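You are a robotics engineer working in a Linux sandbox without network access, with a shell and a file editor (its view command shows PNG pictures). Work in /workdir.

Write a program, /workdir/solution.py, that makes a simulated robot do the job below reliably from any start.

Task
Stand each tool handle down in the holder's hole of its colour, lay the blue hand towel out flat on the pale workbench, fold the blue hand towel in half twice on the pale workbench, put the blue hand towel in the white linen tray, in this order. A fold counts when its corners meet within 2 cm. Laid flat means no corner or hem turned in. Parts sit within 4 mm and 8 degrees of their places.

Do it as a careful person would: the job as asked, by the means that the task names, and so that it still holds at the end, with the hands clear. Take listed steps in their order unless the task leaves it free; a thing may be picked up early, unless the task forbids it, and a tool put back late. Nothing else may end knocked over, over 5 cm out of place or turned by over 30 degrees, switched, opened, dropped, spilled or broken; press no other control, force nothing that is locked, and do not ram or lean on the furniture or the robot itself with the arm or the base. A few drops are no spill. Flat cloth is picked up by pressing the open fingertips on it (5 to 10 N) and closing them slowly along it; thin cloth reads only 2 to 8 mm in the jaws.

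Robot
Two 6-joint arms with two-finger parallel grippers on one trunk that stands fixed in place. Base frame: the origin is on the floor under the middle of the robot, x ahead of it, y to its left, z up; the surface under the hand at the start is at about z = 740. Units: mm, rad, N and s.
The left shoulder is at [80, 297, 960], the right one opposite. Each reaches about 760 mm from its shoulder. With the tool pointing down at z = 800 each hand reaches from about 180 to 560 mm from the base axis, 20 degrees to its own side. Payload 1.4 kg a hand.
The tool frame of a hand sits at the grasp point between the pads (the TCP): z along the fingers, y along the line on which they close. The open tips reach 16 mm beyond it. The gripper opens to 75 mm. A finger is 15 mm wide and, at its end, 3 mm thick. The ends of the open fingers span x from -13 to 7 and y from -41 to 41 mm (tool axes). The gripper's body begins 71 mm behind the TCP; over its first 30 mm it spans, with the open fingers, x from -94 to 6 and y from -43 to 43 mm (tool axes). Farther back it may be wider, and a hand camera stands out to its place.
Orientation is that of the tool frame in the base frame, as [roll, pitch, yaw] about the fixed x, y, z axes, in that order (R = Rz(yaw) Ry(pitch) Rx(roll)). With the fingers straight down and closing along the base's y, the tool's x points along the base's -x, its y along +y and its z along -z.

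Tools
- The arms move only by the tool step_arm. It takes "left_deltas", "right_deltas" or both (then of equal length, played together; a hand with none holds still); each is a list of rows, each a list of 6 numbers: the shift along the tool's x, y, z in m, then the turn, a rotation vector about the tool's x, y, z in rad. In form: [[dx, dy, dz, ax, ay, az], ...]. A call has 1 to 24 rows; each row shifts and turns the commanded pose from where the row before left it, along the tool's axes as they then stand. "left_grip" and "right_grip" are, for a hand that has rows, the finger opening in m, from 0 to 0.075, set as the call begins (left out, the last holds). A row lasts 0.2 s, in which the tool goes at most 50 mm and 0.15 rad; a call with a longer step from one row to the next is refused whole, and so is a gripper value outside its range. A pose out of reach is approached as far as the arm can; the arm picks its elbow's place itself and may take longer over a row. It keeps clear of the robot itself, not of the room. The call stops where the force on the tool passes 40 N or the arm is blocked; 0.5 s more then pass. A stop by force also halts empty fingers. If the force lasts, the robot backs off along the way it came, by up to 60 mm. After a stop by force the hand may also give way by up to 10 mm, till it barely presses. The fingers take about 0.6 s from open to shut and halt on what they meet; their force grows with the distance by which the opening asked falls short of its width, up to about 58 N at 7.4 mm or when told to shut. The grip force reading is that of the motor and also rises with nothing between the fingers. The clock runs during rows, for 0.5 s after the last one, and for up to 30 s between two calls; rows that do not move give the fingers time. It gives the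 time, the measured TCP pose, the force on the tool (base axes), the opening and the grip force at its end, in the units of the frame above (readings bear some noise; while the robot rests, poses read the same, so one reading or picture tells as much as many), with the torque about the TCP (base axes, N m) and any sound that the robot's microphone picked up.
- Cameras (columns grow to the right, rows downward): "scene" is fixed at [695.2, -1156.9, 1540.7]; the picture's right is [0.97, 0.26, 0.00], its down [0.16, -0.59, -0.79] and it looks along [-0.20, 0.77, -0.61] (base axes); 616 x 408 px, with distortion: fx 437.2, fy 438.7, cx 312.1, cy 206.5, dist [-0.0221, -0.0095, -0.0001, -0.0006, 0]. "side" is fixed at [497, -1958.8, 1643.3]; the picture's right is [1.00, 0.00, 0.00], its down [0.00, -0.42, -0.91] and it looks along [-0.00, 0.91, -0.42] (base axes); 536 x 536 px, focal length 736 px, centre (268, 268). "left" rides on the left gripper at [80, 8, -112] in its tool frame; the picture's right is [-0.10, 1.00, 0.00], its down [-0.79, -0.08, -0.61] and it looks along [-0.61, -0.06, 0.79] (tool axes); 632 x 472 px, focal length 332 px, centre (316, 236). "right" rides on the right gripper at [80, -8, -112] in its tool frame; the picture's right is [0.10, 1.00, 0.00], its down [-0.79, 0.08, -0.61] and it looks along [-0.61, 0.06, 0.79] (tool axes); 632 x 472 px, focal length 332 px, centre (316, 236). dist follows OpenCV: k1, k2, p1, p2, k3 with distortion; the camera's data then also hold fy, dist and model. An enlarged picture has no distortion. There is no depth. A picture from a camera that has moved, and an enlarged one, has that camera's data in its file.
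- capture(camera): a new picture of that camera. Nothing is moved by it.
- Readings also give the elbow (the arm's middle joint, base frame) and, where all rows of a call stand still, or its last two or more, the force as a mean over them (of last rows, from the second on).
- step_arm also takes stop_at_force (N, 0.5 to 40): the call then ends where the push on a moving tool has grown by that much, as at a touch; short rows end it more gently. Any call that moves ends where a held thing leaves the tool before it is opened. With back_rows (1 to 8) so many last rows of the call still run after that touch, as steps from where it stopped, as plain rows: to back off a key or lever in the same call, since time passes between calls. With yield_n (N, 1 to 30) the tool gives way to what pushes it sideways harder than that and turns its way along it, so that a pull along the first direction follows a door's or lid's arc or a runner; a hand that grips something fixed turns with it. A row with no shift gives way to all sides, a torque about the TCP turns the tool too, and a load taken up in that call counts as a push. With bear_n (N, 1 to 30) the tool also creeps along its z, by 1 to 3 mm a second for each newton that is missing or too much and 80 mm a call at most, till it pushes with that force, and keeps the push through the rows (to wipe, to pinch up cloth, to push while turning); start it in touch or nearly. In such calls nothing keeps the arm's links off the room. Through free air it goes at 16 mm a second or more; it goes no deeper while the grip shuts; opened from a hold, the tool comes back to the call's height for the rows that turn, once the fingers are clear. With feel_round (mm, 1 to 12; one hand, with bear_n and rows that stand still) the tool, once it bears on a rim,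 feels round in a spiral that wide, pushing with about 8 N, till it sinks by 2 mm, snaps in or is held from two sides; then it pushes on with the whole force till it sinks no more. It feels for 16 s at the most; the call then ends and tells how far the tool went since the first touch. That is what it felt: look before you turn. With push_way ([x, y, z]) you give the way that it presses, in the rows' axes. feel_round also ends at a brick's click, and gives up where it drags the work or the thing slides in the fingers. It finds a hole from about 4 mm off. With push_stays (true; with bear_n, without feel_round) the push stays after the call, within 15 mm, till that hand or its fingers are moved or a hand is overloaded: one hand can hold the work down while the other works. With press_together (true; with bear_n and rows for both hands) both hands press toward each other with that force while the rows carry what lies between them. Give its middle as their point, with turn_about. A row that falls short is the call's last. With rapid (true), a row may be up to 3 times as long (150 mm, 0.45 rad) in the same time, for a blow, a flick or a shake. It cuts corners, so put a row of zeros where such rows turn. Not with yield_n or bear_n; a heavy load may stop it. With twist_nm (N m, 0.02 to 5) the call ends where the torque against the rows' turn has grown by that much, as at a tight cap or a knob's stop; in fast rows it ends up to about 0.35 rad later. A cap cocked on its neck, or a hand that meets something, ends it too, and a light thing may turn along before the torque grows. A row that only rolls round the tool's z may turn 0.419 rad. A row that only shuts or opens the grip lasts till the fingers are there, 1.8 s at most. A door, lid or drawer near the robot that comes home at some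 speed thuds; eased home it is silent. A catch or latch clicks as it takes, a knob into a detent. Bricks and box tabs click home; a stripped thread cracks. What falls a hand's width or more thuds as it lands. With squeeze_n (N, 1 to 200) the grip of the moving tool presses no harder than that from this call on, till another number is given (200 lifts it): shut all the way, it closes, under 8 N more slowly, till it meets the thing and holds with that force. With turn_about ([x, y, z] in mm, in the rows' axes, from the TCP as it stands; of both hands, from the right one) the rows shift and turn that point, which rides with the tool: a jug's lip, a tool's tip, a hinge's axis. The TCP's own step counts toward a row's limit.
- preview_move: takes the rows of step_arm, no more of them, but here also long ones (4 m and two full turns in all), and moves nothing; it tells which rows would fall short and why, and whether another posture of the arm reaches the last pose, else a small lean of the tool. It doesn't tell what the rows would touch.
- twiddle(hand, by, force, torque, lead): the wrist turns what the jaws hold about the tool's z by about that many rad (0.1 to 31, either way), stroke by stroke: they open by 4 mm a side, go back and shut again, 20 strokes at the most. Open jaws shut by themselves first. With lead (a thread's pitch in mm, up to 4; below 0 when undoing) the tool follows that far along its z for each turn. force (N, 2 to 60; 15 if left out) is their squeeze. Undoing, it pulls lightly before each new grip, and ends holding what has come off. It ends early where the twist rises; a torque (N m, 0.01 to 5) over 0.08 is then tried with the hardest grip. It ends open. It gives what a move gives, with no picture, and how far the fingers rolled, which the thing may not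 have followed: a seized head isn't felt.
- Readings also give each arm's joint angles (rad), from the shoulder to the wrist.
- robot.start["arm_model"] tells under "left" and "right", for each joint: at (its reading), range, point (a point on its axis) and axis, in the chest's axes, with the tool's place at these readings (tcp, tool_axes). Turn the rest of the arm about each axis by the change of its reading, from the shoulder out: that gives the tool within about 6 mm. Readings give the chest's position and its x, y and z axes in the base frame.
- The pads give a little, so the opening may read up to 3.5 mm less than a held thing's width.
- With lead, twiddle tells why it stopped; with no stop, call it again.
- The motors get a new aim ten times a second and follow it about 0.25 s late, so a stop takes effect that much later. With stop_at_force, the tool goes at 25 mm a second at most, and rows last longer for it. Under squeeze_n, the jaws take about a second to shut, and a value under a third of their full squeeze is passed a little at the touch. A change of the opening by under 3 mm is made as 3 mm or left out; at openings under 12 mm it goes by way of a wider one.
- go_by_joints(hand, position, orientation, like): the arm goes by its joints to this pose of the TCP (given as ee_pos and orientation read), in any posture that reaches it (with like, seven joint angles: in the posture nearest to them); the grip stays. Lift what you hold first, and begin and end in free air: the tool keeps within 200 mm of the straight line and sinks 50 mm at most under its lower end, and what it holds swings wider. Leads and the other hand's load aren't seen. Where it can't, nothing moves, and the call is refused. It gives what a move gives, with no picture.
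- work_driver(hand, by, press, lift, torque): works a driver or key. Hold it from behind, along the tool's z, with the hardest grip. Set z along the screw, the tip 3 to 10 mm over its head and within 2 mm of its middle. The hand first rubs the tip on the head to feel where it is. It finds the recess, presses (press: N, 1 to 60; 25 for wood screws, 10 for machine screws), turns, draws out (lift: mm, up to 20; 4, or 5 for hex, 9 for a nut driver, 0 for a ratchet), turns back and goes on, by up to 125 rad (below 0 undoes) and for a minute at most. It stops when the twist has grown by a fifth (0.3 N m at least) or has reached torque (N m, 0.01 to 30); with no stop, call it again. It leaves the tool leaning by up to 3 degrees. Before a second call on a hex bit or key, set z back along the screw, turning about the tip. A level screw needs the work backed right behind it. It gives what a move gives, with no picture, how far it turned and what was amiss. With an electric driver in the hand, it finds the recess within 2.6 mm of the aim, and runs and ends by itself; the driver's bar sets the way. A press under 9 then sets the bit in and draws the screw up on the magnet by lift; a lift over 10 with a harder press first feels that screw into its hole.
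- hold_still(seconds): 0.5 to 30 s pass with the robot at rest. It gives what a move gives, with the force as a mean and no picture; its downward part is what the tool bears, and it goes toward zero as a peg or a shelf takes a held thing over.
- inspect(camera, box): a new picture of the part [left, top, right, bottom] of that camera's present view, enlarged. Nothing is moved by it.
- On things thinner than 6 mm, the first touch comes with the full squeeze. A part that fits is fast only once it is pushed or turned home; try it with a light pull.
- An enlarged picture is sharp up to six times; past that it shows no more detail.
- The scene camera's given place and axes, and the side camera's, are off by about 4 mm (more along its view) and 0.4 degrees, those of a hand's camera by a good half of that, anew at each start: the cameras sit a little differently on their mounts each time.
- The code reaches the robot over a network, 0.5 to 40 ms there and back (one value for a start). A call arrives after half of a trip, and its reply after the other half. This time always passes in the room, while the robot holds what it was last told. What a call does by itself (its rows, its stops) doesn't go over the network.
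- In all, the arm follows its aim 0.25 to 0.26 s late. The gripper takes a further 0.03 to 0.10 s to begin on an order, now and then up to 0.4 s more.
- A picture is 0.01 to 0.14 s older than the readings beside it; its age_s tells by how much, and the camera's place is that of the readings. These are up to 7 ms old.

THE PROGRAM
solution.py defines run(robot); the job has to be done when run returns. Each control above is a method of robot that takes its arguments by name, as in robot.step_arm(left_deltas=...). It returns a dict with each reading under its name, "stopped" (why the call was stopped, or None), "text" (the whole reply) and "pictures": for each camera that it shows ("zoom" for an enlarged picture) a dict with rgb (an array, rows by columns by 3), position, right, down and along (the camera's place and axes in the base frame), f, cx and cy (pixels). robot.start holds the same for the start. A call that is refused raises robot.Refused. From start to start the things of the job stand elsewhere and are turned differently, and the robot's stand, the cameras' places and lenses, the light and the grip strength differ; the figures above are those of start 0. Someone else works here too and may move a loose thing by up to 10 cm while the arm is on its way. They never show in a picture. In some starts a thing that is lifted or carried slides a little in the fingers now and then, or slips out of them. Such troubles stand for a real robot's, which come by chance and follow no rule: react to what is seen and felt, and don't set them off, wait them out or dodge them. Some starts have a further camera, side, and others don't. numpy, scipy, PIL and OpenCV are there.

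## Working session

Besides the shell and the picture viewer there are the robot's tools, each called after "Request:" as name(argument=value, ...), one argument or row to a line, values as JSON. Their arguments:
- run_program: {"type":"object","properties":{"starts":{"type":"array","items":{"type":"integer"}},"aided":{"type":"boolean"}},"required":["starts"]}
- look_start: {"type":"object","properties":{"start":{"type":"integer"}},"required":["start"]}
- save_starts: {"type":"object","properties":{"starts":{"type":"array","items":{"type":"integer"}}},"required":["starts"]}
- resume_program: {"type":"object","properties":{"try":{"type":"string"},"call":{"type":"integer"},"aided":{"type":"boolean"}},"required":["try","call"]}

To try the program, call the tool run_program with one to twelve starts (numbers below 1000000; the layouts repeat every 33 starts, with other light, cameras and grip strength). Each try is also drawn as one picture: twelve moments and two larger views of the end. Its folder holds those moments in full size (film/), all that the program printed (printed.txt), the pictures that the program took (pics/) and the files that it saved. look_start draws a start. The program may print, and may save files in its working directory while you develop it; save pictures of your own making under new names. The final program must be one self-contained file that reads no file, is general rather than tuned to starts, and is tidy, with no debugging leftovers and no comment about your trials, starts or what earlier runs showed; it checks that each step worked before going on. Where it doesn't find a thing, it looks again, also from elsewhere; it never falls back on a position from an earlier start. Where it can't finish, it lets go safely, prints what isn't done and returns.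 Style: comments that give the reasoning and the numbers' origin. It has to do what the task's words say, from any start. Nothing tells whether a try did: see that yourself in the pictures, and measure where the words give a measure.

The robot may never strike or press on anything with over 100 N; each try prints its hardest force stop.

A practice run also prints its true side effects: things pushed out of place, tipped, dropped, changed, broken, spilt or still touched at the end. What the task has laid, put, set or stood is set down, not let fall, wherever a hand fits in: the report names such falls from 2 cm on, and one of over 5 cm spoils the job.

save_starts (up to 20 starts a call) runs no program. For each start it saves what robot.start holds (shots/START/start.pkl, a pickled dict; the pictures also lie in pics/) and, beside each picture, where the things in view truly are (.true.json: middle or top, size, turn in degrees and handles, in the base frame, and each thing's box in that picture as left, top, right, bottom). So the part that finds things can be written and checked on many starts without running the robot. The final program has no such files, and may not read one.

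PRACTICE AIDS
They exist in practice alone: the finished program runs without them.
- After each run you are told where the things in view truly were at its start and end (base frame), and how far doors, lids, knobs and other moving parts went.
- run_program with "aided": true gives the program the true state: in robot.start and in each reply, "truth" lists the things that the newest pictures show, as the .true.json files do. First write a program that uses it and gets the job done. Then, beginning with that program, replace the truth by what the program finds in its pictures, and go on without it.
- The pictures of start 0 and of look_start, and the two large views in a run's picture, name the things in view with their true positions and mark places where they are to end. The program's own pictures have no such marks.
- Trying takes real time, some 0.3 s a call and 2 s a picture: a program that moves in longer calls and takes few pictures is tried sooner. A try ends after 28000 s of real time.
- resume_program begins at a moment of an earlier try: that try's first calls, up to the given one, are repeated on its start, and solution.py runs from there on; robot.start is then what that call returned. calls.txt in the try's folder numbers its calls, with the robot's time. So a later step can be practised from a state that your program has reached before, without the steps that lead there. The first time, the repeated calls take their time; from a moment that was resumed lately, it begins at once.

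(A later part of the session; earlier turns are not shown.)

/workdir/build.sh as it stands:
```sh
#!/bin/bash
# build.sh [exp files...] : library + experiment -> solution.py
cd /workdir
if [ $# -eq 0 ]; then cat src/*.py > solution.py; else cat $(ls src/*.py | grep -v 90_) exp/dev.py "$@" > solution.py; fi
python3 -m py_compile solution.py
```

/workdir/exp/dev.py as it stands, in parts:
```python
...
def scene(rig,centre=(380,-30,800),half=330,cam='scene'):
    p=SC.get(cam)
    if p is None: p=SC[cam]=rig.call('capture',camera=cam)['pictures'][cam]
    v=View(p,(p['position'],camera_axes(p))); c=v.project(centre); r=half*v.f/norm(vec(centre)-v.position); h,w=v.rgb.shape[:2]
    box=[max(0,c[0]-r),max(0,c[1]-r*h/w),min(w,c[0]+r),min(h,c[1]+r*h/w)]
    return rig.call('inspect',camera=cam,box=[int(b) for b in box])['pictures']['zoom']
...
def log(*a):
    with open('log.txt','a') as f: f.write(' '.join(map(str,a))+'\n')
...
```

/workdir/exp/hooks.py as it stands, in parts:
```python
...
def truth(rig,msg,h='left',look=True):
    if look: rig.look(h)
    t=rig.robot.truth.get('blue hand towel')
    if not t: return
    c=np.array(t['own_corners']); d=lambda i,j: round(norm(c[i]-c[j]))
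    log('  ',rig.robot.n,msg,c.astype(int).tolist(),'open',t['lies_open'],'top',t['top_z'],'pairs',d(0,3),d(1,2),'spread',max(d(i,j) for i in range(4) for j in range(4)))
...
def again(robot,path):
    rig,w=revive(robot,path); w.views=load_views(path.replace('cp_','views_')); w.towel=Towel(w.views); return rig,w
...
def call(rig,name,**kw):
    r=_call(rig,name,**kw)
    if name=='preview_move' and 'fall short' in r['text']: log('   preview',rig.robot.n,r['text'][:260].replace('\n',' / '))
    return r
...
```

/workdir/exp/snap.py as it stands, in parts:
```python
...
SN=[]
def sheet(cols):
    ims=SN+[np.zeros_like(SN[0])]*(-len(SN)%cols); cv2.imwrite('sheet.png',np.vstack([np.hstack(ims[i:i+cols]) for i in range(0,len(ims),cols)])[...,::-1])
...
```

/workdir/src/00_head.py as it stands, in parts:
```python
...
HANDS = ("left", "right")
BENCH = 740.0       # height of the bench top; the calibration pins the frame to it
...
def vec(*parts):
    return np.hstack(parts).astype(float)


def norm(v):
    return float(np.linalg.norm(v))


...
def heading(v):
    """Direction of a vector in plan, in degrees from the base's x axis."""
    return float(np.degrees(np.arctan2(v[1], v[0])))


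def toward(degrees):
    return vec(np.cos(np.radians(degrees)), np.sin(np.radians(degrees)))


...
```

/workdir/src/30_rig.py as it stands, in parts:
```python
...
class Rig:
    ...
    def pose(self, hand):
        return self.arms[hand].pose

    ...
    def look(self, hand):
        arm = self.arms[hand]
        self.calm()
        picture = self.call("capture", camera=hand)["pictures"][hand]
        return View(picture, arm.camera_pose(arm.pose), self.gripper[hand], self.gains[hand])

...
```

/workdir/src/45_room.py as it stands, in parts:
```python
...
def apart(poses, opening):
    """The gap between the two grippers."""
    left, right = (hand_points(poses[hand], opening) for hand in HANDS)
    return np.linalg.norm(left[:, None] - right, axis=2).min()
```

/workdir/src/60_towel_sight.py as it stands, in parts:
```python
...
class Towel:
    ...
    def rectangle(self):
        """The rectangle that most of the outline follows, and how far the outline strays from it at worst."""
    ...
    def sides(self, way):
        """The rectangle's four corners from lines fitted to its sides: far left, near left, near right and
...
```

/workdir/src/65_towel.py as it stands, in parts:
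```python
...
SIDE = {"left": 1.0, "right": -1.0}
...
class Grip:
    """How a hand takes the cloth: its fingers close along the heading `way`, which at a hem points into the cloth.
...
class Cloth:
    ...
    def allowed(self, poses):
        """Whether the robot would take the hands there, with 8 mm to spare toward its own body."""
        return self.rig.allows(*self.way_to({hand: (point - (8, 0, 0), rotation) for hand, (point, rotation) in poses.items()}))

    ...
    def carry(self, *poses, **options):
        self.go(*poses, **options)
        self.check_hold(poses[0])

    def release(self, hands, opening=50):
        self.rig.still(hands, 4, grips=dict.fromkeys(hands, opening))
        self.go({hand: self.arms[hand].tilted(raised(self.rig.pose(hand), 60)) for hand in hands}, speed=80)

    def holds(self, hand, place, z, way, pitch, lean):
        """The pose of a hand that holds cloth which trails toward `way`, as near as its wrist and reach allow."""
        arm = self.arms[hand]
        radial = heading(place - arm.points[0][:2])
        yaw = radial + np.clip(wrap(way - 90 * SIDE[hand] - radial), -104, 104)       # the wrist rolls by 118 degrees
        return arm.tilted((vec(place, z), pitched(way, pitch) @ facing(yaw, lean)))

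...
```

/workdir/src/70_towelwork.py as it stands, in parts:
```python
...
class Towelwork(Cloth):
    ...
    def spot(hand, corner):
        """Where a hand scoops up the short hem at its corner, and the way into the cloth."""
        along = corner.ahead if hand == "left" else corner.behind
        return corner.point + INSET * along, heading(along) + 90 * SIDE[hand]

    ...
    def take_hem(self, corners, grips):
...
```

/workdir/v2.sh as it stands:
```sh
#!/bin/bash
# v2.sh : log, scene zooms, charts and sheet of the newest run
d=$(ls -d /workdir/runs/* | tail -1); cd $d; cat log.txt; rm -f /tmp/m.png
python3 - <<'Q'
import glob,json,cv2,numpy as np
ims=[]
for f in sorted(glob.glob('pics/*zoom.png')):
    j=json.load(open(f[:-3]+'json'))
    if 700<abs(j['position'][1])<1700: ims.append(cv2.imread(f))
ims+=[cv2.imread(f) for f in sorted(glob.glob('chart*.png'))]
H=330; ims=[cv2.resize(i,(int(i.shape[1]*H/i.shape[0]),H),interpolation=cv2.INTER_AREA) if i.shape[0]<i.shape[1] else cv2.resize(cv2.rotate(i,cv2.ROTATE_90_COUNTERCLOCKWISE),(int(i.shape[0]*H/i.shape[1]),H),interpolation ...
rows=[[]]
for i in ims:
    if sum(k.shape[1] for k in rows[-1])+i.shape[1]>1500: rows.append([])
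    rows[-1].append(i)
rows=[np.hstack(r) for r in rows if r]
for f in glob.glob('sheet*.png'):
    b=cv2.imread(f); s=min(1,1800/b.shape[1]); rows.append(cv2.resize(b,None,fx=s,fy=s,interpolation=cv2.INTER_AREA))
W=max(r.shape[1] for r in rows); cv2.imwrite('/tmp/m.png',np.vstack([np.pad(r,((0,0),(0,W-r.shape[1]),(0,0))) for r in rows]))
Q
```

```bash
cd /workdir && cat exp/dev.py exp/snap.py exp/off.py && for d in runs/094_* runs/096_*; do echo $d; cat $d/log.txt | cut -c1-230; done
```

```text
import pickle, time, os, copy
np.set_printoptions(precision=1,suppress=True,linewidth=200)
def dump(name,obj): pickle.dump(obj,open(name+'.pkl','wb'))
class Spy:
    """counts calls and keeps the newest truth"""
    def __init__(s,robot,n=0): s._r=robot; s.n=n; s.start=robot.start; s.Refused=robot.Refused; s.truth={}; s.last=robot.start; s._t(robot.start)
    def _t(s,r):
        for t in r.get('truth') or []: s.truth[t['name']]=t
    def __getattr__(s,name):
        def f(**kw):
            s.n+=1; r=getattr(s._r,name)(**kw); s._t(r)
            if 'clock' in r: s.last=r
            if r.get('stopped') or 'out of reach' in r['text']: log('   !',s.n,[l[-170:] for l in extra(r)])
            return r
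        return f
def extra(r): return [l for l in r['text'].split('\n') if not l.startswith(('left_','right_','chest','clock')) and 'joints allow' not in l]
def checkpoint(rig,name,more=None):
    dump('cp_'+name,(rig.robot.n,{h:dict(a.__dict__) for h,a in rig.arms.items()},rig.gripper,(more,rig.gains,'v2'))); log('CHECKPOINT',name,'call',rig.robot.n,'clock',rig.robot.last['clock'])
def restore(robot,path):
    n,arms,gr,more=pickle.load(open('/workdir/runs/'+path+'.pkl','rb'))
    rig=Rig.__new__(Rig); rig.robot=Spy(robot,n); rig.gripper=gr; rig.arms={}
    for h,d in arms.items(): a=Arm.__new__(Arm); a.__dict__.update(d); rig.arms[h]=a
    if isinstance(more,tuple) and more[-1]=='v2': more,rig.gains,_=more
    else: rig.gains={h:48/np.mean(pickle.load(open('/workdir/shots/%s/start.pkl'%path.split('start')[1].split('/')[0],'rb'))['pictures'][h]['rgb'][-70:-5,200:450,:3],axis=(0,1)) for h in HANDS}
    for h,a in rig.arms.items():
        if not hasattr(a,'picture'): a.picture=pickle.load(open('/workdir/shots/%s/start.pkl'%path.split('start')[1].split('/')[0],'rb'))['pictures'][h]
    rig.more=more; rig.clock=rig.calm_at=0
    return rig
def scene(rig,centre=(380,-30,800),half=330,cam='scene'):
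    p=SC.get(cam)
    if p is None: p=SC[cam]=rig.call('capture',camera=cam)['pictures'][cam]
    v=View(p,(p['position'],camera_axes(p))); c=v.project(centre); r=half*v.f/norm(vec(centre)-v.position); h,w=v.rgb.shape[:2]
    box=[max(0,c[0]-r),max(0,c[1]-r*h/w),min(w,c[0]+r),min(h,c[1]+r*h/w)]
    return rig.call('inspect',camera=cam,box=[int(b) for b in box])['pictures']['zoom']
SC={}
def tow(rig,msg=''):
    t=rig.robot.truth.get('blue hand towel',{}); print('  [',rig.robot.n,msg,'] towel',t.get('own_corners'),'open',t.get('lies_open'),'top',t.get('top_z'),{k:v for k,v in t.items() if k not in('name','centre','corners','top_z','own_corners','lies_open','box')})
    return np.array(t.get('own_corners',[]))
def state(rig,h,msg=''):
    a=rig.arms[h]; r=rig.robot.last; print('  [',rig.robot.n,msg,']',h,a.pose[0],'F',a.force,'open',a.opening,r[h+'_grip_force'],'lag',(a.command-a.q)*1000,extra(r))
def dist(c): print('   edges',[round(norm(c[k]-c[(k+1)%4])) for k in range(4)],'diag',round(norm(c[0]-c[2])),round(norm(c[1]-c[3])))
def pinch0(rig,spots,width=36,z=762,steps=(24,12,0),n=7):
    hs=list(spots)
    up={h:(vec(p,820),R) for h,(p,R) in spots.items()}
    rig.move(up,grips={h:width for h in hs}); rig.settle(up,2.5)
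    rig.move({h:(vec(p,z),R) for h,(p,R) in spots.items()},speed=80)
    rig.still(hs,8,bear_n=n)
    for h in hs: state(rig,h,'bear')
    for w in steps:
        rig.still(hs,4,grips={h:w for h in hs},bear_n=n)
    for h in hs: state(rig,h,'closed')
def restore2(robot,path,n):
    rig=restore(robot,path); rig.robot.n=n
    for a in rig.arms.values(): a.read(robot.start); a.command=a.q.copy()
    return rig
def survey0(rig,name,y=-70):
    views=[]
    for l,r in (((270,1000,5),(350,1020,20)),((430,1060,30),(330,940,-12))):
        rig.move({'left':(vec(l[0],y+135,l[1]),facing(-8,l[2])),'right':(vec(r[0],y-135,r[1]),facing(8,r[2]))},grips={'left':75,'right':75})
        views+=[rig.look(h) for h in HANDS]
    ch=Chart(views); im=ch.rgb.copy(); m=patches(ch.blue)[0]
    cv2.drawContours(im,[outline(m).astype(int)],-1,(255,255,0),1)
    c=tow(rig,name)
    if len(c):
        dist(c)
        for k,p in enumerate(c): u=tuple(map(int,TABLE.pixel(p))); cv2.circle(im,u,4,(255,0,0),1); cv2.putText(im,str(k+1),u,0,.5,(255,255,255))
    print('   area',m.sum()); cv2.imwrite(f'chart_{name}.png',im[:700,400:1000,::-1]); dump('views_'+name,[v.__dict__ for v in views])
    return ch,c
def two(x,z,lean,w=250,y=-70,yaw=20): return {'left':(vec(x,y+w/2,z),facing(-yaw,lean)),'right':(vec(x,y-w/2,z),facing(yaw,lean))}
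def ways(*ps): return {h:[p[h] for p in ps] for h in HANDS}
def seq(pts,ns):
    out={h:[] for h in HANDS}
    for a,b,n in zip(pts,pts[1:],ns):
        for h in HANDS: out[h]+=[between(a[h],b[h],(i+1)/n) for i in range(n)]
    return out
def stretch(rig,x,z,lean,w,y=-70,yaw=20):
    for k in range(10):
        rig.move(two(x,z,lean,w,y,yaw),speed=60)
        got=rig.pose('left')[0][1]-rig.pose('right')[0][1]
        print('   w',w,'got',round(got),[rig.arms[h].force for h in HANDS])
        if got<w-12: return got
        w+=12
    return got
def near_corner(rig,h,p,yaw,name=None):
    pose=(vec(p+35*toward(yaw),850),facing(yaw)); rig.move({h:pose},grips={h:75}); v=rig.look(h)
    g=Grid(p-110,p+110,0.5); ch=Chart([v],g); m=patches(ch.blue)[0]
    cs=corners_of(rim(m,g)); c=min(cs,key=lambda c:norm(c.point-p))
    print('   corner',c.point,'angle',round(c.angle),'inward',round(heading(c.inward)),'flaw',round(c.flaw,2))
    return c
def pinch1(rig,spots,width=28,steps=(19,12,0),n=7,lift=45,look=False):
    hs=list(spots)
    at=lambda z:{h:(vec(p,z),R) for h,(p,R) in spots.items()}
    rig.move(at(800),grips={h:width for h in hs})
    rig.move(at(770),speed=80); rig.settle(at(770),3); rig.move(at(761),speed=50)
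    rig.still(hs,6,bear_n=n)
    print('   at',[rig.pose(h)[0]-vec(spots[h][0],0) for h in hs])
    if look: [rig.look(h) for h in hs]
    for w in steps: rig.still(hs,3,grips={h:w for h in hs},bear_n=n)
    rig.move({h:raised(rig.pose(h),lift) for h in hs},speed=90)
    for h in hs: state(rig,h,'lifted')
    if look: [rig.look(h) for h in hs]
    assert all(rig.arms[h].opening>1 for h in hs)
def start_no():
    import re
    m=re.search(r'start(\d+)',os.getcwd()); return int(m.group(1)) if m else -1

class Chart:
    def __init__(self, views, grid=TABLE, z=CLOTH):
        self.grid = grid
        self.rgb = np.zeros(grid.shape + (3,), np.uint8)
        best = np.full(grid.shape, np.inf, np.float32)
        places = grid.places().astype(np.float32)
        for view in views:
            plan, seen = view.plan(grid, z)
            seen &= view.plan_mask(grid, z, ~grown(shrunk(blackish(view.rgb) & ~bluish(view.rgb), 2), 4))
            height = view.position[2] - z
            slope = np.linalg.norm(places - view.position[:2].astype(np.float32), axis=2) / height
            blur = height * (1 + slope ** 2)
            better = seen & (slope < 1.9) & (blur < best)
            self.rgb[better], best[better] = plan[better], blur[better]
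        self.blue,self.seen=silhouette(views,bluish,grid,z)

def log(*a):
    with open('log.txt','a') as f: f.write(' '.join(map(str,a))+'\n')
def run(robot):
    import traceback
    try: main(robot)
    except Exception as e: print('EXC',repr(e)[:200],[(f.name,f.lineno) for f in traceback.extract_tb(e.__traceback__)][1:])
def keep(w): return {k:(v.__dict__ if isinstance(v,Box) else [b.__dict__ for b in v] if k=='things' else v) for k,v in w.__dict__.items() if k not in('rig','arms','views','towel','near')}
def as_box(d): b=Box.__new__(Box); b.__dict__.update(d); return b
def revive(robot,path):
    rig=restore(robot,path); w=Towelwork.__new__(Towelwork); d=dict(rig.more); d['things']=[as_box(b) for b in d['things']]
    if d.get('tray'): d['tray']=as_box(d['tray'])
    w.__dict__.update(d); w.rig=rig; w.arms=rig.arms; return rig,w
def load_views(path,gains=1):
    out=[]
    for d in pickle.load(open(path if path.startswith(('/','runs')) else '/workdir/runs/'+path+'.pkl','rb')):
        v=View.__new__(View); v.__dict__.update(d); out.append(v)
    return out
def save_chart(w,name,extra=()):
    ch=Chart(w.views); im=ch.rgb.copy(); T=Towel(w.views)
    cv2.drawContours(im,[outline(T.mask).astype(int)],-1,(255,255,0),1)
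    t=w.rig.robot.truth.get('blue hand towel',{}); c=np.array(t.get('own_corners',[]))
    for k,p in enumerate(c): u=tuple(map(int,TABLE.pixel(p))); cv2.circle(im,u,4,(255,0,0),1); cv2.putText(im,str(k+1),u,0,.5,(255,255,255))
    y=int(w.y+760); cv2.imwrite(f'chart_{name}.png',im[20:660,y-230:y+230,::-1]); dump('views_'+name,[v.__dict__ for v in w.views])
    b,s=T.rectangle()
    log('  ',name,w.rig.robot.n,'open',t.get('lies_open'),'top',t.get('top_z'),'rect',b.middle,round(b.yaw),2*b.half,'stray',round(s),'area',T.area, 'edges',[round(norm(c[k]-c[(k+1)%4])) for k in range(len(c))])
def corners(rig,msg,cam=None):
    if cam: scene(rig,(550,-50,950),420,cam)
    else: rig.look('left')
    t=rig.robot.truth['blue hand towel']; log('  ',rig.robot.n,msg,[rig.pose(h)[0].round().tolist() for h in HANDS],[[int(v) for v in c] for c in t['own_corners']],t['lies_open'],'top',t['top_z'])
def prev(rig,h,pose):
    a=rig.arms[h]
    try: q=a.solve(pose)
    except OutOfReach: return 'no ik'
    r=rig.robot._r.preview_move(**{h+'_deltas':[a.row(a.command,q).tolist()]}); rig.robot.n+=1; return r['text'][:200]
def stack(rig,msg='',h='right'):
    rig.look(h); c=np.array(rig.robot.truth['blue hand towel']['own_corners']); log('  ',rig.robot.n,msg,c.astype(int).tolist(),'spread',round(max(norm(a-b) for a in c for b in c)),'top',rig.robot.truth['blue hand towel']['top_z']); return c

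def slide(rig,P,Q,rows,force,**kw):
    d={f'{h}_deltas':[list(vec(P[h][1].T@(Q[h][0]-P[h][0])/1000/rows,rotvec(P[h][1].T@Q[h][1])/rows))]*rows for h in P}
    return rig.call('step_arm',**d,bear_n=force,**kw)
def px_shift(a,b):
    s=cv2.SIFT_create(400,contrastThreshold=0.01); (ka,da),(kb,db)=[s.detectAndCompute(v.rgb,(~grown(v.hidden,6)).astype(np.uint8)) for v in (a,b)]
    m=[x for x,y in cv2.BFMatcher().knnMatch(da,db,k=2) if x.distance<.7*y.distance]
    return round(float(np.median([norm(np.subtract(ka[x.queryIdx].pt,kb[x.trainIdx].pt)) for x in m])),1) if m else -1
def hem(w,h,p,inward):
    T=Towel([w.rig.look(h)],Grid(p-80,p+80,0.5)); s=np.arange(-70,70,.5)
    pts=p+s[:,None]*toward(inward); return pts[np.argmax(T.covers(pts))]
def snap(rig,h,name):
    im=rig.look(h).rgb[110:260,190:440].copy(); cv2.putText(im,name,(2,12),0,.42,(255,0,0)); SN.append(im)
SN=[]
def sheet(cols):
    ims=SN+[np.zeros_like(SN[0])]*(-len(SN)%cols); cv2.imwrite('sheet.png',np.vstack([np.hstack(ims[i:i+cols]) for i in range(0,len(ims),cols)])[...,::-1])
def close_up(rig,h,name,reach=42,up=0):
    p=rig.pose(h); im=cv2.resize(rig.look_closely(h,p[0]+(8-up)*p[1][:,2],reach).rgb,(400,299),interpolation=cv2.INTER_AREA); cv2.putText(im,name,(2,12),0,.45,(255,0,0)); SN.append(im)
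import sys; sys.path.insert(0,'/workdir')
from solution import *
class Fake:
    Refused=Exception; start={}
def fake(path): return revive(Fake(),path)
runs/094_start330
PRINT calibrated: pictures agree within 0.76 mm
CHECKPOINT cal call 24 clock 21.4
edge 216.0 limit 130.39481097860397 tray (array([ 453.4, -448.8]), -19.093490600585938)
   01 34 open 0.35 top 802.0 rect [ 374.5 -162.8] 5 [296.7 189.8] stray 61 area 49072.0 edges [102, 145, 252, 268]
   34     [[488, -135, 741], [516, -221, 789], [389, -273, 741], [226, -81, 734]] open 0.35 top 802.0 pairs 268 145 spread 327
CHECKPOINT 01 call 34 clock 43.4
   02 56 open 0.39 top 791.0 rect [ 422.5 -101.7] 73 [266.6 252.5] stray 83 area 53962.0 edges [102, 247, 294, 238]
   56     [[488, -136, 741], [516, -221, 789], [275, -193, 741], [386, 79, 741]] open 0.39 top 791.0 pairs 238 247 spread 330
CHECKPOINT 02 call 56 clock 79.0
  take [(array([362.,  60.]), -35, -90.0, 8), (array([ 264., -183.]), -13, 90.0, 8)]
  held [2.5, 2.8]
   70 taken [[488, -136, 741], [516, -221, 789], [290, -193, 768], [391, 72, 757]] open 0.37 top 791.0 pairs 230 229 spread 320
   03 91 open 0.98 top 752.0 rect [468.1 -66.7] -1 [470.3 291.4] stray 6 area 137602.0 edges [292, 467, 297, 466]
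   91     [[718, 87, 741], [718, -205, 741], [251, -207, 741], [252, 90, 741]] open 0.98 top 752.0 pairs 466 467 spread 552
CHECKPOINT 03 call 91 clock 128.8
   04 110 open 0.99 top 746.0 rect [467.6 -67. ] -1 [471.3 291.1] stray 5 area 138014.0 edges [292, 474, 296, 472]
   110     [[718, 87, 741], [718, -205, 741], [244, -206, 741], [246, 90, 741]] open 0.99 top 746.0 pairs 472 474 spread 557
CHECKPOINT 04 call 110 clock 148.3
  take [(array([469.,  65.]), -1, -90.0, 8), (array([ 466., -198.]), -1, 90.0, 8)]
  held [2.7, 2.1]
   128 taken [[702, 85, 741], [697, -209, 741], [259, -206, 741], [266, 92, 741]] open 0.92 top 766.0 pairs 436 438 spread 530
   05 147 open 0.51 top 757.0 rect [445.9 -81.1] -33 [298.4 233.9] stray 3 area 70270.0 edges [293, 10, 297, 6]
   147     [[275, -85, 741], [521, -244, 741], [518, -254, 741], [271, -89, 741]] open 0.51 top 757.0 pairs 6 10 spread 297
CHECKPOINT 05 call 147 clock 210.1
PRINT the towel: the hands can't get at the towel to fold it
   06 162 open 0.51 top 757.0 rect [446.6 -80.8] -33 [297.5 234.4] stray 3 area 70206.0 edges [293, 10, 297, 6]
   162     [[275, -85, 741], [521, -244, 741], [518, -254, 741], [271, -89, 741]] open 0.51 top 757.0 pairs 6 10 spread 297
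CHECKPOINT 06 call 162 clock 232.9
  take [(array([501.,   3.]), -33, -82.0, 24), (array([ 392., -165.]), -33, 90.0, 8)]
  held [2.0, 5.7]
   181 taken [[288, -98, 741], [508, -237, 741], [505, -242, 741], [286, -102, 741]] open 0.45 top 778.0 pairs 4 6 spread 260
   07 198 open 0.28 top 763.0 rect [384.8 -81.7] -90 [246.4 153.9] stray 15 area 38205.0 edges [22, 8, 26, 7]
   198     [[464, -170, 742], [468, -192, 741], [469, -200, 742], [460, -176, 741]] open 0.28 top 763.0 pairs 7 8 spread 30
CHECKPOINT 07 call 198 clock 291.0
  take [(array([386.,  49.]), -75, -82.0, -8), (array([ 306., -187.]), 4, 90.0, 8)]
  held [2.7, 4.8]
   216 taken [[437, -159, 743], [434, -180, 741], [435, -172, 746], [436, -170, 742]] open 0.23 top 793.0 pairs 11 9 spread 21
PRINT the towel: step_arm was refused: row 1 steps farther than a row can; nothing moved
   ! 219 ['left hand out of reach, approached as far as the arm can: row 5 (row 5: the arm would meet the other arm; short by 16.0 mm and 0.105 rad)']
   08 233 open 0.18 top 792.0 rect [337.8 -70.9] -70 [211.6 108.2] stray 21 area 22492.0 edges [65, 10, 49, 33]
   233     [[367, -117, 742], [426, -144, 741], [436, -141, 741], [387, -143, 741]] open 0.18 top 792.0 pairs 33 10 spread 73
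CHECKPOINT 08 call 233 clock 332.7
PRINT EXC RuntimeError('enough') [('main', 1841), ('run', 1600), ('s2', 1837)]
runs/094_start332
PRINT calibrated: pictures agree within 0.89 mm
CHECKPOINT cal call 24 clock 21.0
edge 171.0 limit 136.01365221363844 tray (array([ 415.9, -439.5]), -5.599342346191406)
   01 34 open 0.35 top 802.0 rect [ 329.2 -153.9] -11 [311.1 151.6] stray 55 area 48028.0 edges [102, 145, 252, 268]
< truncated lines 232-238 >
...top); the commanded pose is now the measured one']
  held [36.4, 37.0]
   63 taken [[438, -135, 741], [466, -221, 789], [235, -194, 741], [332, 81, 741]] open 0.38 top 794.0 pairs 241 237 spread 334
PRINT the towel: stopped in row 1 (right hand): the force on the tool passed its limit at 40 N (the readings are from after the stop); the commanded pose is now the measured one
   03 75 open 0.38 top 794.0 rect [373.3 -95.3] 76 [256.3 247.9] stray 82 area 51484.0 edges [102, 237, 290, 234]
   75     [[438, -135, 741], [466, -221, 789], [235, -194, 741], [338, 77, 741]] open 0.38 top 794.0 pairs 234 237 spread 328
CHECKPOINT 03 call 75 clock 92.6
  take [(array([317.,  64.]), -38, -90.0, 8), (array([ 227., -178.]), -10, 90.0, 8)]
  held [2.2, 2.2]
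   91 taken [[438, -135, 741], [466, -221, 789], [239, -201, 772], [344, 75, 760]] open 0.35 top 791.0 pairs 231 229 spread 321
   04 112 open 0.98 top 754.0 rect [467.6 -60.8] 0 [470.1 293.7] stray 5 area 138643.0 edges [291, 469, 297, 466]
   112     [[712, 86, 741], [711, -205, 741], [242, -208, 743], [246, 89, 741]] open 0.98 top 754.0 pairs 466 469 spread 554
CHECKPOINT 04 call 112 clock 140.5
   05 132 open 0.99 top 746.0 rect [465.7 -61.3] 0 [470.5 292.9] stray 4 area 138614.0 edges [291, 476, 296, 475]
   132     [[712, 86, 741], [711, -205, 741], [235, -208, 741], [237, 88, 741]] open 0.99 top 746.0 pairs 475 476 spread 560
CHECKPOINT 05 call 132 clock 160.1
  take [(array([466.,  71.]), 0, -90.0, 8), (array([ 466., -194.]), 0, 90.0, 8)]
  held [2.0, 2.2]
   151 taken [[693, 88, 741], [692, -203, 741], [255, -210, 741], [255, 88, 741]] open 0.92 top 769.0 pairs 438 437 spread 530
   06 170 open 0.51 top 756.0 rect [445.  -78.5] -35 [295.6 234.1] stray 3 area 69661.0 edges [294, 10, 298, 9]
   170     [[268, -78, 741], [507, -249, 741], [507, -259, 741], [264, -86, 741]] open 0.51 top 756.0 pairs 9 10 spread 300
CHECKPOINT 06 call 170 clock 227.8
PRINT the towel: the hands can't get at the towel to fold it
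   07 185 open 0.51 top 756.0 rect [444. -78.] -35 [297.5 234.6] stray 3 area 70255.0 edges [294, 10, 298, 9]
   185     [[268, -78, 741], [507, -249, 741], [507, -259, 741], [264, -86, 741]] open 0.51 top 756.0 pairs 9 10 spread 300
CHECKPOINT 07 call 185 clock 250.6
PRINT the towel: the hands can't get at the towel to fold it
   08 200 open 0.51 top 756.0 rect [444.9 -77.7] -35 [297.6 235.1] stray 3 area 70419.0 edges [294, 10, 298, 9]
   200     [[268, -78, 741], [507, -249, 741], [507, -259, 741], [264, -86, 741]] open 0.51 top 756.0 pairs 9 10 spread 300
CHECKPOINT 08 call 200 clock 272.7
PRINT the towel: the hands can't get at the towel to fold it
PRINT EXC RuntimeError('enough') [('main', 1841), ('run', 1600), ('s2', 1837)]
runs/094_start335
PRINT calibrated: pictures agree within 1.10 mm
CHECKPOINT cal call 24 clock 21.9
edge 183.0 limit 182.91639413217763 tray (array([ 423.9, -391.4]), 8.746161460876465)
   01 34 open 0.35 top 802.0 rect [ 341.9 -104.9] -13 [308.1 147.2] stray 57 area 47891.0 edges [102, 145, 252, 268]
   34     [[438, -85, 741], [466, -171, 789], [339, -223, 741], [176, -31, 734]] open 0.35 top 802.0 pairs 268 145 spread 327
CHECKPOINT 01 call 34 clock 44.6
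   02 57 open 0.38 top 791.0 rect [391.  -41.5] 71 [265.8 252.5] stray 93 area 51758.0 edges [101, 236, 294, 247]
   57     [[438, -86, 741], [466, -170, 789], [237, -140, 741], [333, 138, 741]] open 0.38 top 791.0 pairs 247 236 spread 339
CHECKPOINT 02 call 57 clock 73.3
  take [(array([328., 125.]), -35, -90.0, 8), (array([ 241., -125.]), -6, 90.0, 8)]
  held [2.1, 2.1]
   74 taken [[438, -86, 741], [466, -170, 789], [249, -136, 766], [331, 133, 765]] open 0.37 top 791.0 pairs 245 221 spread 333
   03 95 open 0.98 top 753.0 rect [462.  -18.7] 0 [470.9 291.7] stray 8 area 137863.0 edges [290, 464, 296, 468]
   95     [[695, 129, 741], [694, -161, 741], [230, -165, 742], [227, 131, 741]] open 0.98 top 753.0 pairs 468 464 spread 551
CHECKPOINT 03 call 95 clock 121.4
   preview 96 left hand would fall short: row 24 (row 24: the arm would meet the robot's body; short by 6.0 mm and 0.0 rad; no clear posture reaches the last pose from here; it does with the tool turned by [0.0, 0.262, -0.035] rad
   preview 97 left hand would fall short: row 24 (row 24: the arm would meet the robot's body; short by 6.0 mm and 0.0 rad; no clear posture reaches the last pose from here; it does with the tool turned by [0.0, 0.262, -0.035] rad
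   preview 98 left hand would fall short: row 24 (row 24: the arm would meet the robot's body; short by 10.0 mm and 0.0 rad; no clear posture reaches the last pose from here; it does with the tool turned by [0.0, 0.262, 0.0] rad a
   preview 99 left hand would fall short: row 24 (row 24: the arm would meet the robot's body; short by 10.0 mm and 0.0 rad; no clear posture reaches the last pose from here; it does with the tool turned by [0.0, 0.262, 0.0] rad a
   preview 100 left hand would fall short: row 24 (row 24: the arm would meet the robot's body; short by 6.0 mm and 0.0 rad; no clear posture reaches the last pose from here; it does with the tool turned by [0.0, 0.262, -0.035] ra
   preview 101 left hand would fall short: row 24 (row 24: the arm would meet the robot's body; short by 4.0 mm and 0.0 rad; no clear posture reaches the last pose from here; it does with the tool turned by [0.0, 0.262, -0.052] ra
   preview 102 left hand would fall short: row 24 (row 24: the arm would meet the robot's body; short by 10.0 mm and 0.0 rad; no clear posture reaches the last pose from here; it does with the tool turned by [0.0, 0.262, 0.0] rad 
   preview 103 left hand would fall short: row 24 (row 24: the arm would meet the robot's body; short by 4.0 mm and 0.0 rad; no clear posture reaches the last pose from here; it does with the tool turned by [0.0, 0.262, -0.052] ra
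   preview 104 left hand would fall short: row 24 (row 24: the arm would meet the robot's body; short by 4.0 mm and 0.0 rad; no clear posture reaches the last pose from here; it does with the tool turned by [0.0, 0.262, -0.052] ra
   preview 105 left hand would fall short: row 24 (row 24: the arm would meet the robot's body; short by 6.0 mm and 0.0 rad; no clear posture reaches the last pose from here; it does with the tool turned by [0.0, 0.262, -0.035] ra
   04 115 open 0.98 top 753.0 rect [461.5 -18.1] 0 [470.  293.1] stray 6 area 138388.0 edges [290, 464, 296, 468]
   115     [[695, 129, 741], [694, -161, 741], [230, -165, 742], [227, 131, 741]] open 0.98 top 753.0 pairs 468 464 spread 551
CHECKPOINT 04 call 115 clock 132.8
  take [(array([462., 115.]), 0, -90.0, 8), (array([ 462., -151.]), 0, 90.0, 8)]
  held [2.1, 2.1]
   134 taken [[669, 136, 741], [675, -156, 741], [242, -167, 741], [239, 131, 741]] open 0.93 top 767.0 pairs 430 433 spread 524
   05 152 open 0.51 top 756.0 rect [448.3 -23.2] -33 [296. 234.] stray 3 area 69703.0 edges [293, 12, 298, 9]
   152     [[262, -32, 741], [509, -189, 741], [505, -200, 741], [255, -38, 741]] open 0.51 top 756.0 pairs 9 12 spread 298
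CHECKPOINT 05 call 152 clock 189.1
  take [(array([503.,  60.]), -33, -90.0, 8), (array([ 393., -107.]), -33, 90.0, 8)]
  held [1.8, 3.5]
   172 taken [[267, -52, 741], [489, -183, 741], [485, -188, 741], [266, -56, 741]] open 0.45 top 775.0 pairs 4 6 spread 258
   ! 179 ['left hand out of reach, approached as far as the arm can: row 1 (row 1: the arm would meet the other arm; short by 3.0 mm and 0.0 rad)']
PRINT the towel: out of reach
   06 191 open 0.26 top 768.0 rect [390.9 -35.7] -90 [239.7 148.9] stray 6 area 35764.0 edges [7, 5, 15, 7]
   191     [[447, -146, 741], [454, -147, 742], [456, -151, 741], [441, -150, 741]] open 0.26 top 768.0 pairs 7 5 spread 15
CHECKPOINT 06 call 191 clock 248.2
  tray [ 424.9 -393.4] 8
   196 tray [[447, -146, 741], [454, -147, 742], [456, -151, 741], [441, -150, 741]] open 0.26 top 768.0 pairs 7 5 spread 15
  take [(array([ 409., -156.]), 90, 270.0, 8)]
  held [2.4]
   211 taken [[422, -150, 748], [432, -133, 755], [441, -136, 761], [421, -152, 750]] open 0.24 top 775.0 pairs 3 11 spread 28
  tray [ 424.9 -393.4] 8
   224 tray [[320, -447, 745], [320, -454, 747], [306, -461, 745], [391, -390, 745]] open 0.23 top 793.0 pairs 91 16 spread 111
PRINT left over []
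runs/094_start337
PRINT calibrated: pictures agree within 0.90 mm
CHECKPOINT cal call 24 clock 21.1
edge 180.0 limit 235.2317457934352 tray (array([ 373.8, -345.4]), -0.9315567016601562)
   01 34 open 0.35 top 802.0 rect [335.2 -54.9] 5 [288.6 186.6] stray 56 area 47156.0 edges [102, 145, 252, 268]
   34     [[438, -35, 741], [466, -121, 789], [339, -173, 741], [176, 19, 734]] open 0.35 top 802.0 pairs 268 145 spread 327
CHECKPOINT 01 call 34 clock 43.4
   02 53 open 0.41 top 791.0 rect [380.5  14.6] 70 [267.2 263.7] stray 93 area 55212.0 edges [102, 262, 294, 247]
   53     [[438, -35, 741], [466, -120, 789], [213, -73, 741], [340, 192, 741]] open 0.41 top 791.0 pairs 247 262 spread 340
CHECKPOINT 02 call 53 clock 66.5
   preview 54 right hand would fall short: row 23, 24 (row 23: the arm would meet the robot's body; short by 5.0 mm and 0.0 rad; no clear posture reaches the last pose from here; it does with the tool turned by [-0.14, 0.227, 0.01
   preview 55 right hand would fall short: row 24 (row 24: the arm would meet the robot's body; short by 19.0 mm and 0.017 rad; no clear posture reaches the last pose from here; it does with the tool turned by [-0.262, 0.052, -0.0
   preview 56 right hand would fall short: row 23, 24 (row 23: the arm would meet the robot's body; short by 5.0 mm and 0.0 rad; no clear posture reaches the last pose from here; it does with the tool turned by [-0.14, 0.227, 0.01
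   preview 57 right hand would fall short: row 24 (row 24: the arm would meet the robot's body; short by 18.0 mm and 0.017 rad; no clear posture reaches the last pose from here; it does with the tool turned by [-0.262, 0.052, -0.0
   preview 58 right hand would fall short: row 23, 24 (row 23: the arm would meet the robot's body; short by 11.0 mm and 0.0 rad; no clear posture reaches the last pose from here; it does with the tool turned by [-0.14, 0.209, 0.0
   preview 59 right hand would fall short: row 23, 24 (row 23: the arm would meet the robot's body; short by 4.0 mm and 0.0 rad; no clear posture reaches the last pose from here; it does with the tool turned by [-0.14, 0.227, 0.01
   preview 60 right hand would fall short: row 23, 24 (row 23: the arm would meet the robot's body; short by 11.0 mm and 0.0 rad; no clear posture reaches the last pose from here; it does with the tool turned by [-0.14, 0.209, 0.0
   preview 61 right hand would fall short: row 24 (row 24: the arm would meet the robot's body; short by 19.0 mm and 0.017 rad; no clear posture reaches the last pose from here; it does with the tool turned by [-0.262, 0.052, -0.0
   preview 62 right hand would fall short: row 23, 24 (row 23: the arm would meet the robot's body; short by 11.0 mm and 0.0 rad; no clear posture reaches the last pose from here; it does with the tool turned by [-0.14, 0.209, 0.0
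   preview 63 right hand would fall short: row 23, 24 (row 23: the arm would meet the robot's body; short by 14.0 mm and 0.0 rad; no clear posture reaches the last pose from here; it does with the tool turned by [0.052, 0.244, 0.0
   03 82 open 0.33 top 788.0 rect [401.4  22.5] -3 [195.1 263.5] stray 68 area 44776.0 edges [68, 177, 274, 253]
   82     [[449, -52, 743], [466, -104, 784], [294, -98, 741], [333, 173, 741]] open 0.33 top 788.0 pairs 253 177 spread 310
CHECKPOINT 03 call 82 clock 88.3
  take [(array([328., 160.]), -20, -90.0, 8), (array([297., -80.]), -15, 90.0, 8)]
  held [2.2, 2.2]
   98 taken [[449, -52, 744], [466, -103, 784], [302, -99, 765], [340, 168, 769]] open 0.32 top 788.0 pairs 247 165 spread 299
   04 119 open 0.98 top 757.0 rect [467.5  40. ] 1 [462.  289.7] stray 6 area 134461.0 edges [290, 462, 296, 465]
   119     [[701, 188, 741], [703, -102, 741], [241, -114, 744], [236, 182, 741]] open 0.98 top 757.0 pairs 465 462 spread 550
CHECKPOINT 04 call 119 clock 139.4
   05 139 open 0.99 top 748.0 rect [463.8  39.5] 0 [465.8 289.3] stray 6 area 135737.0 edges [290, 473, 294, 476]
   139     [[701, 188, 741], [703, -102, 741], [230, -112, 741], [225, 182, 741]] open 0.99 top 748.0 pairs 476 473 spread 558
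CHECKPOINT 05 call 139 clock 158.9
  take [(array([462., 170.]), 1, -90.0, 8), (array([466., -91.]), 1, 90.0, 8)]
  held [1.9, 1.6]
   158 taken [[680, 190, 741], [684, -102, 741], [247, -112, 741], [244, 185, 741]] open 0.93 top 770.0 pairs 436 437 spread 528
   06 175 open 0.5 top 763.0 rect [447.1  23.5] -35 [294.9 231.6] stray 6 area 68577.0 edges [294, 13, 297, 10]
   175     [[265, 17, 743], [510, -146, 741], [506, -158, 741], [260, 9, 741]] open 0.5 top 763.0 pairs 10 13 spread 298
CHECKPOINT 06 call 175 clock 210.4
  take [(array([502., 105.]), -34, -90.0, 8), (array([392., -58.]), -34, 90.0, 13)]
  held [1.9, 2.2]
   190 taken [[264, 13, 745], [508, -143, 741], [492, -146, 741], [272, -5, 741]] open 0.48 top 773.0 pairs 20 16 spread 290
   07 207 open 0.34 top 778.0 rect [417.9  23.6] 89 [250.5 200.9] stray 54 area 44645.0 edges [189, 146, 6, 171]
   207     [[350, 38, 742], [538, 19, 741], [458, -103, 741], [454, -98, 742]] open 0.34 top 778.0 pairs 171 146 spread 189
CHECKPOINT 07 call 207 clock 253.8
  take [(array([319., 117.]), -8, -90.0, 8), (array([309., -77.]), -1, 90.0, 13)]
  held [2.9, 2.6]
   221 taken [[348, 37, 741], [534, 37, 741], [434, -103, 741], [436, -100, 742]] open 0.31 top 786.0 pairs 163 172 spread 186
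   ! 226 ['left hand out of reach, approached as far as the arm can: row 15 (row 15: the arm would meet the other arm; short by 4.0 mm and 0.017 rad)']
PRINT the towel: out of reach
   ! 228 ['right hand out of reach, approached as far as the arm can: row 1 (row 1: the arm would meet the other arm; short by 23.0 mm and 0.017 rad)']
PRINT EXC Failed('out of reach') [('main', 1841), ('run', 1619), ('let_go', 1593), ('release', 1384), ('go', 1255)]
runs/096_start337
  take [(array([506., 103.]), -34, -90.0, 8), (array([395., -61.]), -34, 90.0, 13)]
  held [2.9, 3.5]
   194 taken [[271, 12, 745], [482, -131, 741], [474, -141, 741], [273, -1, 741]] open 0.43 top 779.0 pairs 14 13 spread 255
   01 209 open 0.27 top 773.0 rect [384.1  24.8] -87 [237.6 153.4] stray 16 area 35982.0 edges [32, 13, 13, 30]
   209     [[477, -72, 741], [449, -86, 746], [446, -98, 743], [451, -86, 744]] open 0.27 top 773.0 pairs 30 13 spread 41
CHECKPOINT 01 call 209 clock 252.4
  tray [ 373.8 -345.4] -1
   214 tray [[477, -72, 741], [449, -86, 746], [446, -98, 743], [451, -86, 744]] open 0.27 top 773.0 pairs 30 13 spread 41
  take [(array([419., -93.]), 94, 270.0, 8)]
  held [3.8]
   228 taken [[446, -61, 750], [428, -55, 763], [427, -56, 758], [425, -60, 750]] open 0.26 top 775.0 pairs 21 5 spread 23
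  tray [ 373.8 -345.4] -1
   239 tray [[254, -411, 745], [246, -389, 751], [240, -381, 745], [244, -386, 751]] open 0.27 top 774.0 pairs 28 12 spread 33
True
```

```bash
cd /workdir && cat > exp/t56.py <<'Q'
DOUBLE=[(-5, 38, 6.5), (7, 26, 9.5), (18, 15, 15), (30, 0, 15)]
def scoop2(w,towel,stages,leans=(13,13)):
    fl,nl,nr,fr=towel.sides(towel.rectangle()[0].yaw)
    corners={h:min(towel.corners,key=lambda c:norm(c.point-p)) for h,p in zip(HANDS,(nl,nr))}
    lying=heading(nl-nr)-90
    grips={h:Grip(w.spot(h,corners[h])[0],lying,-90*SIDE[h],l,stages) for h,l in zip(HANDS,leans)}
    poses={h:g.pose() for h,g in grips.items()}
    log('corners',nl,nr,'apart',apart(poses,50),'allowed',w.allowed(poses))
    w.take_hem(corners,grips)
    return grips,(nl+nr)/2,lying,(norm(fl-nl)+norm(fr-nr))/2
def zlay(w,grips,mid,lying,L,x0,y,way=0):
    rig=w.rig; held=norm(grips['left'].pose(-1)[0]-grips['right'].pose(-1)[0])
    def pair(c,z,way,pitch): return {h:w.holds(h,c+SIDE[h]*(held+2)/2*toward(way+90),BENCH+z,way,pitch,grips[h].lean) for h in HANDS}
    def at(s,z,pitch): return pair(vec(x0,y)+s*toward(way),z,way,pitch)
    def st(m): truth(rig,m,look=False); log('      ',[rig.pose(h)[0].round() for h in HANDS],[rig.arms[h].opening for h in HANDS])
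    def pics(m):
        for h in HANDS: im=cv2.resize(rig.look(h).rgb,(400,299),interpolation=cv2.INTER_AREA); cv2.putText(im,m,(2,12),0,.45,(255,0,0)); SN.append(im)
        st(m); sheet(6)
    w.carry(pair(mid+70*toward(lying),0.5*L,lying,10),pair(mid+120*toward(lying),L+10,lying,10),at(0,L+10,0),speed=120)
    rig.call('hold_still',seconds=1.5); scene(rig,(380,y,880),260); st('hang')
    w.carry(at(20,L-15,0),at(90,L-60,0),at(170,150,0),at(185,115,0),speed=100); scene(rig,(380,y,880),260); st('out')
    w.carry(at(110,110,0),speed=100); pics('mid')
    w.carry(at(60,80,5),at(35,55,5),at(23,44,0),speed=100); st('x'); scene(rig,(380,y,800),200); st('down')
    w.release(HANDS); pics('released')
def main(robot):
    rig,w=again(robot,'094_start337/cp_06')
    grips,mid,lying,L=scoop2(w,w.towel,DOUBLE)
    zlay(w,grips,mid,lying,L,300,w.y-20)
Q
./build.sh exp/snap.py exp/hooks.py exp/t56.py
```

```text
(no output)
```

Request:
resume_program(
  try="094_start337",
  call=175,
  aided=true,
)

```text
start 337: the program ran to its end; ended at 244 s after 32 calls; force stops 0; side effects: none; picture: runs/101_start337/film.png
truly, at the start (base frame, mm): clay tool holder middle [512.0, 340.0, 771.0], turned -90.0 degrees; red round brush middle [252.0, 345.0, 767.0], turned 135.0 degrees; blue flat brush middle [297.0, 346.0, 767.0], turned 135.0 degrees; green loop tool middle [342.0, 343.0, 767.0], turned 134.0 degrees; yellow ball tool middle [387.0, 345.0, 767.0], turned 139.0 degrees; black paddle tool middle [432.0, 344.0, 767.0], turned 137.0 degrees; blue hand towel middle [371.0, -58.0, 757.0], its own corners [[438.0, -35.0, 741.0], [466.0, -121.0, 789.0], [339.0, -173.0, 741.0], [176.0, 19.0, 734.0]], 35% lying open; pale workbench top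 [532.0, -50.0, 740.0], turned -90.0 degrees; kit tray top [376.0, -347.0, 744.0], turned -90.0 degrees; tool rest middle [342.0, 374.0, 757.0], turned -90.0 degrees; tool board middle [387.0, 340.0, 744.0], turned -90.0 degrees; white linen tray middle [376.0, -347.0, 755.0], turned -90.0 degrees
truly, at the end (base frame, mm): clay tool holder middle [512.0, 340.0, 771.0], turned -90.0 degrees; red round brush middle [252.0, 345.0, 767.0], turned 135.0 degrees; blue flat brush middle [297.0, 346.0, 767.0], turned 135.0 degrees; green loop tool middle [342.0, 343.0, 767.0], turned 134.0 degrees; yellow ball tool middle [387.0, 345.0, 767.0], turned 139.0 degrees; black paddle tool middle [432.0, 344.0, 767.0], turned 137.0 degrees; blue hand towel middle [351.0, 55.0, 750.0], its own corners [[359.0, 181.0, 741.0], [357.0, -13.0, 741.0], [309.0, -116.0, 741.0], [303.0, -83.0, 749.0]], 30% lying open; pale workbench top [532.0, -50.0, 740.0], turned -90.0 degrees; kit tray top [376.0, -347.0, 744.0], turned -90.0 degrees; tool board middle [387.0, 340.0, 744.0], turned -90.0 degrees; tool rest middle [342.0, 374.0, 757.0], turned -90.0 degrees; white linen tray middle [376.0, -347.0, 755.0], turned -90.0 degrees
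```

```bash
cd /workdir && ./v2.sh
```

```text
corners [393.4 203.8] [258.6  11.6] apart 46.58843429838876 allowed True
  take [(array([380., 189.]), -35, -90.0, 13), (array([267.,  24.]), -35, 90.0, 13)]
  held [1.6, 1.6]
   192 taken [[280, 4, 744], [509, -141, 741], [493, -151, 741], [289, -8, 760]] open 0.47 top 776.0 pairs 22 19 spread 271
   196 hang [[288, 210, 818], [357, -13, 741], [294, -104, 756], [303, -92, 1025]] open 0.15 top 1036.0 pairs 366 112 spread 366
       [array([ 296.,  121., 1043.]), array([ 301.,  -88., 1044.])] [1.6, 1.6]
   198 out [[358, 180, 741], [357, -13, 741], [309, -116, 741], [480, -90, 834]] open 0.41 top 849.0 pairs 311 114 spread 311
       [array([481., 122., 858.]), array([480., -86., 854.])] [1.6, 1.6]
   201 mid [[359, 180, 741], [357, -13, 741], [309, -116, 741], [413, -90, 825]] open 0.34 top 837.0 pairs 288 114 spread 300
       [array([411., 122., 846.]), array([412., -86., 845.])] [1.6, 1.6]
   202 x [[358, 181, 741], [356, -13, 741], [309, -116, 741], [330, -89, 766]] open 0.29 top 779.0 pairs 273 113 spread 301
       [array([326., 123., 783.]), array([330., -86., 786.])] [1.6, 1.6]
   203 down [[358, 181, 741], [356, -13, 741], [309, -116, 741], [330, -89, 766]] open 0.29 top 779.0 pairs 273 113 spread 301
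       [array([326., 123., 783.]), array([330., -86., 786.])] [1.6, 1.6]
   207 released [[359, 181, 741], [357, -13, 741], [309, -116, 741], [303, -83, 749]] open 0.3 top 780.0 pairs 270 114 spread 301
       [array([324., 127., 841.]), array([333., -93., 846.])] [50.6, 49.6]
```

View /tmp/m.png

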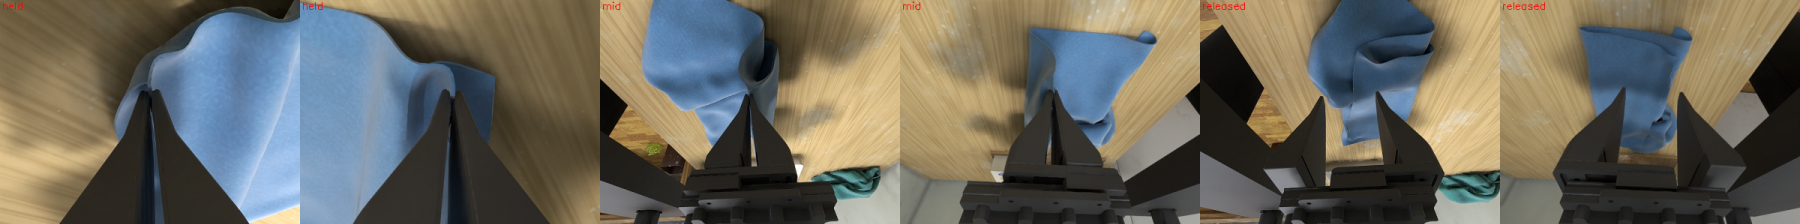

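```bash
cd /workdir/runs/101_start337 && ls pics | head -40; python3 - <<'Q'
import cv2,glob,numpy as np
fs=sorted(glob.glob('pics/*.png'))[:4]
cv2.imwrite('/tmp/m.png',np.vstack([np.hstack([cv2.resize(cv2.imread(f),(632,472)) for f in fs[i:i+2]]) for i in (0,2)]))
Q
cat calls.txt | sed -n 176,195p | cut -c1-200
```

```text
204_right.json
204_right.png
207_left.json
207_left.png
208_right.json
208_right.png
221_zoom.json
221_zoom.png
222_zoom.json
222_zoom.png
226_scene.json
226_scene.png
227_zoom.json
227_zoom.png
229_zoom.json
229_zoom.png
231_left.json
231_left.png
232_right.json
232_right.png
234_zoom.json
234_zoom.png
237_left.json
237_left.png
238_right.json
238_right.png
176 211.0 s preview_move
177 216.3 s step_arm
178 216.3 s capture
179 216.3 s capture
180 217.7 s step_arm
181 218.6 s step_arm
182 219.3 s step_arm
183 220.1 s step_arm
184 220.8 s step_arm
185 221.7 s step_arm
186 223.2 s step_arm
187 224.3 s step_arm
188 225.4 s step_arm
189 226.5 s step_arm
190 228.1 s step_arm
191 228.1 s inspect
192 228.1 s inspect
193 232.7 s step_arm
194 234.7 s hold_still
195 234.7 s capture
```

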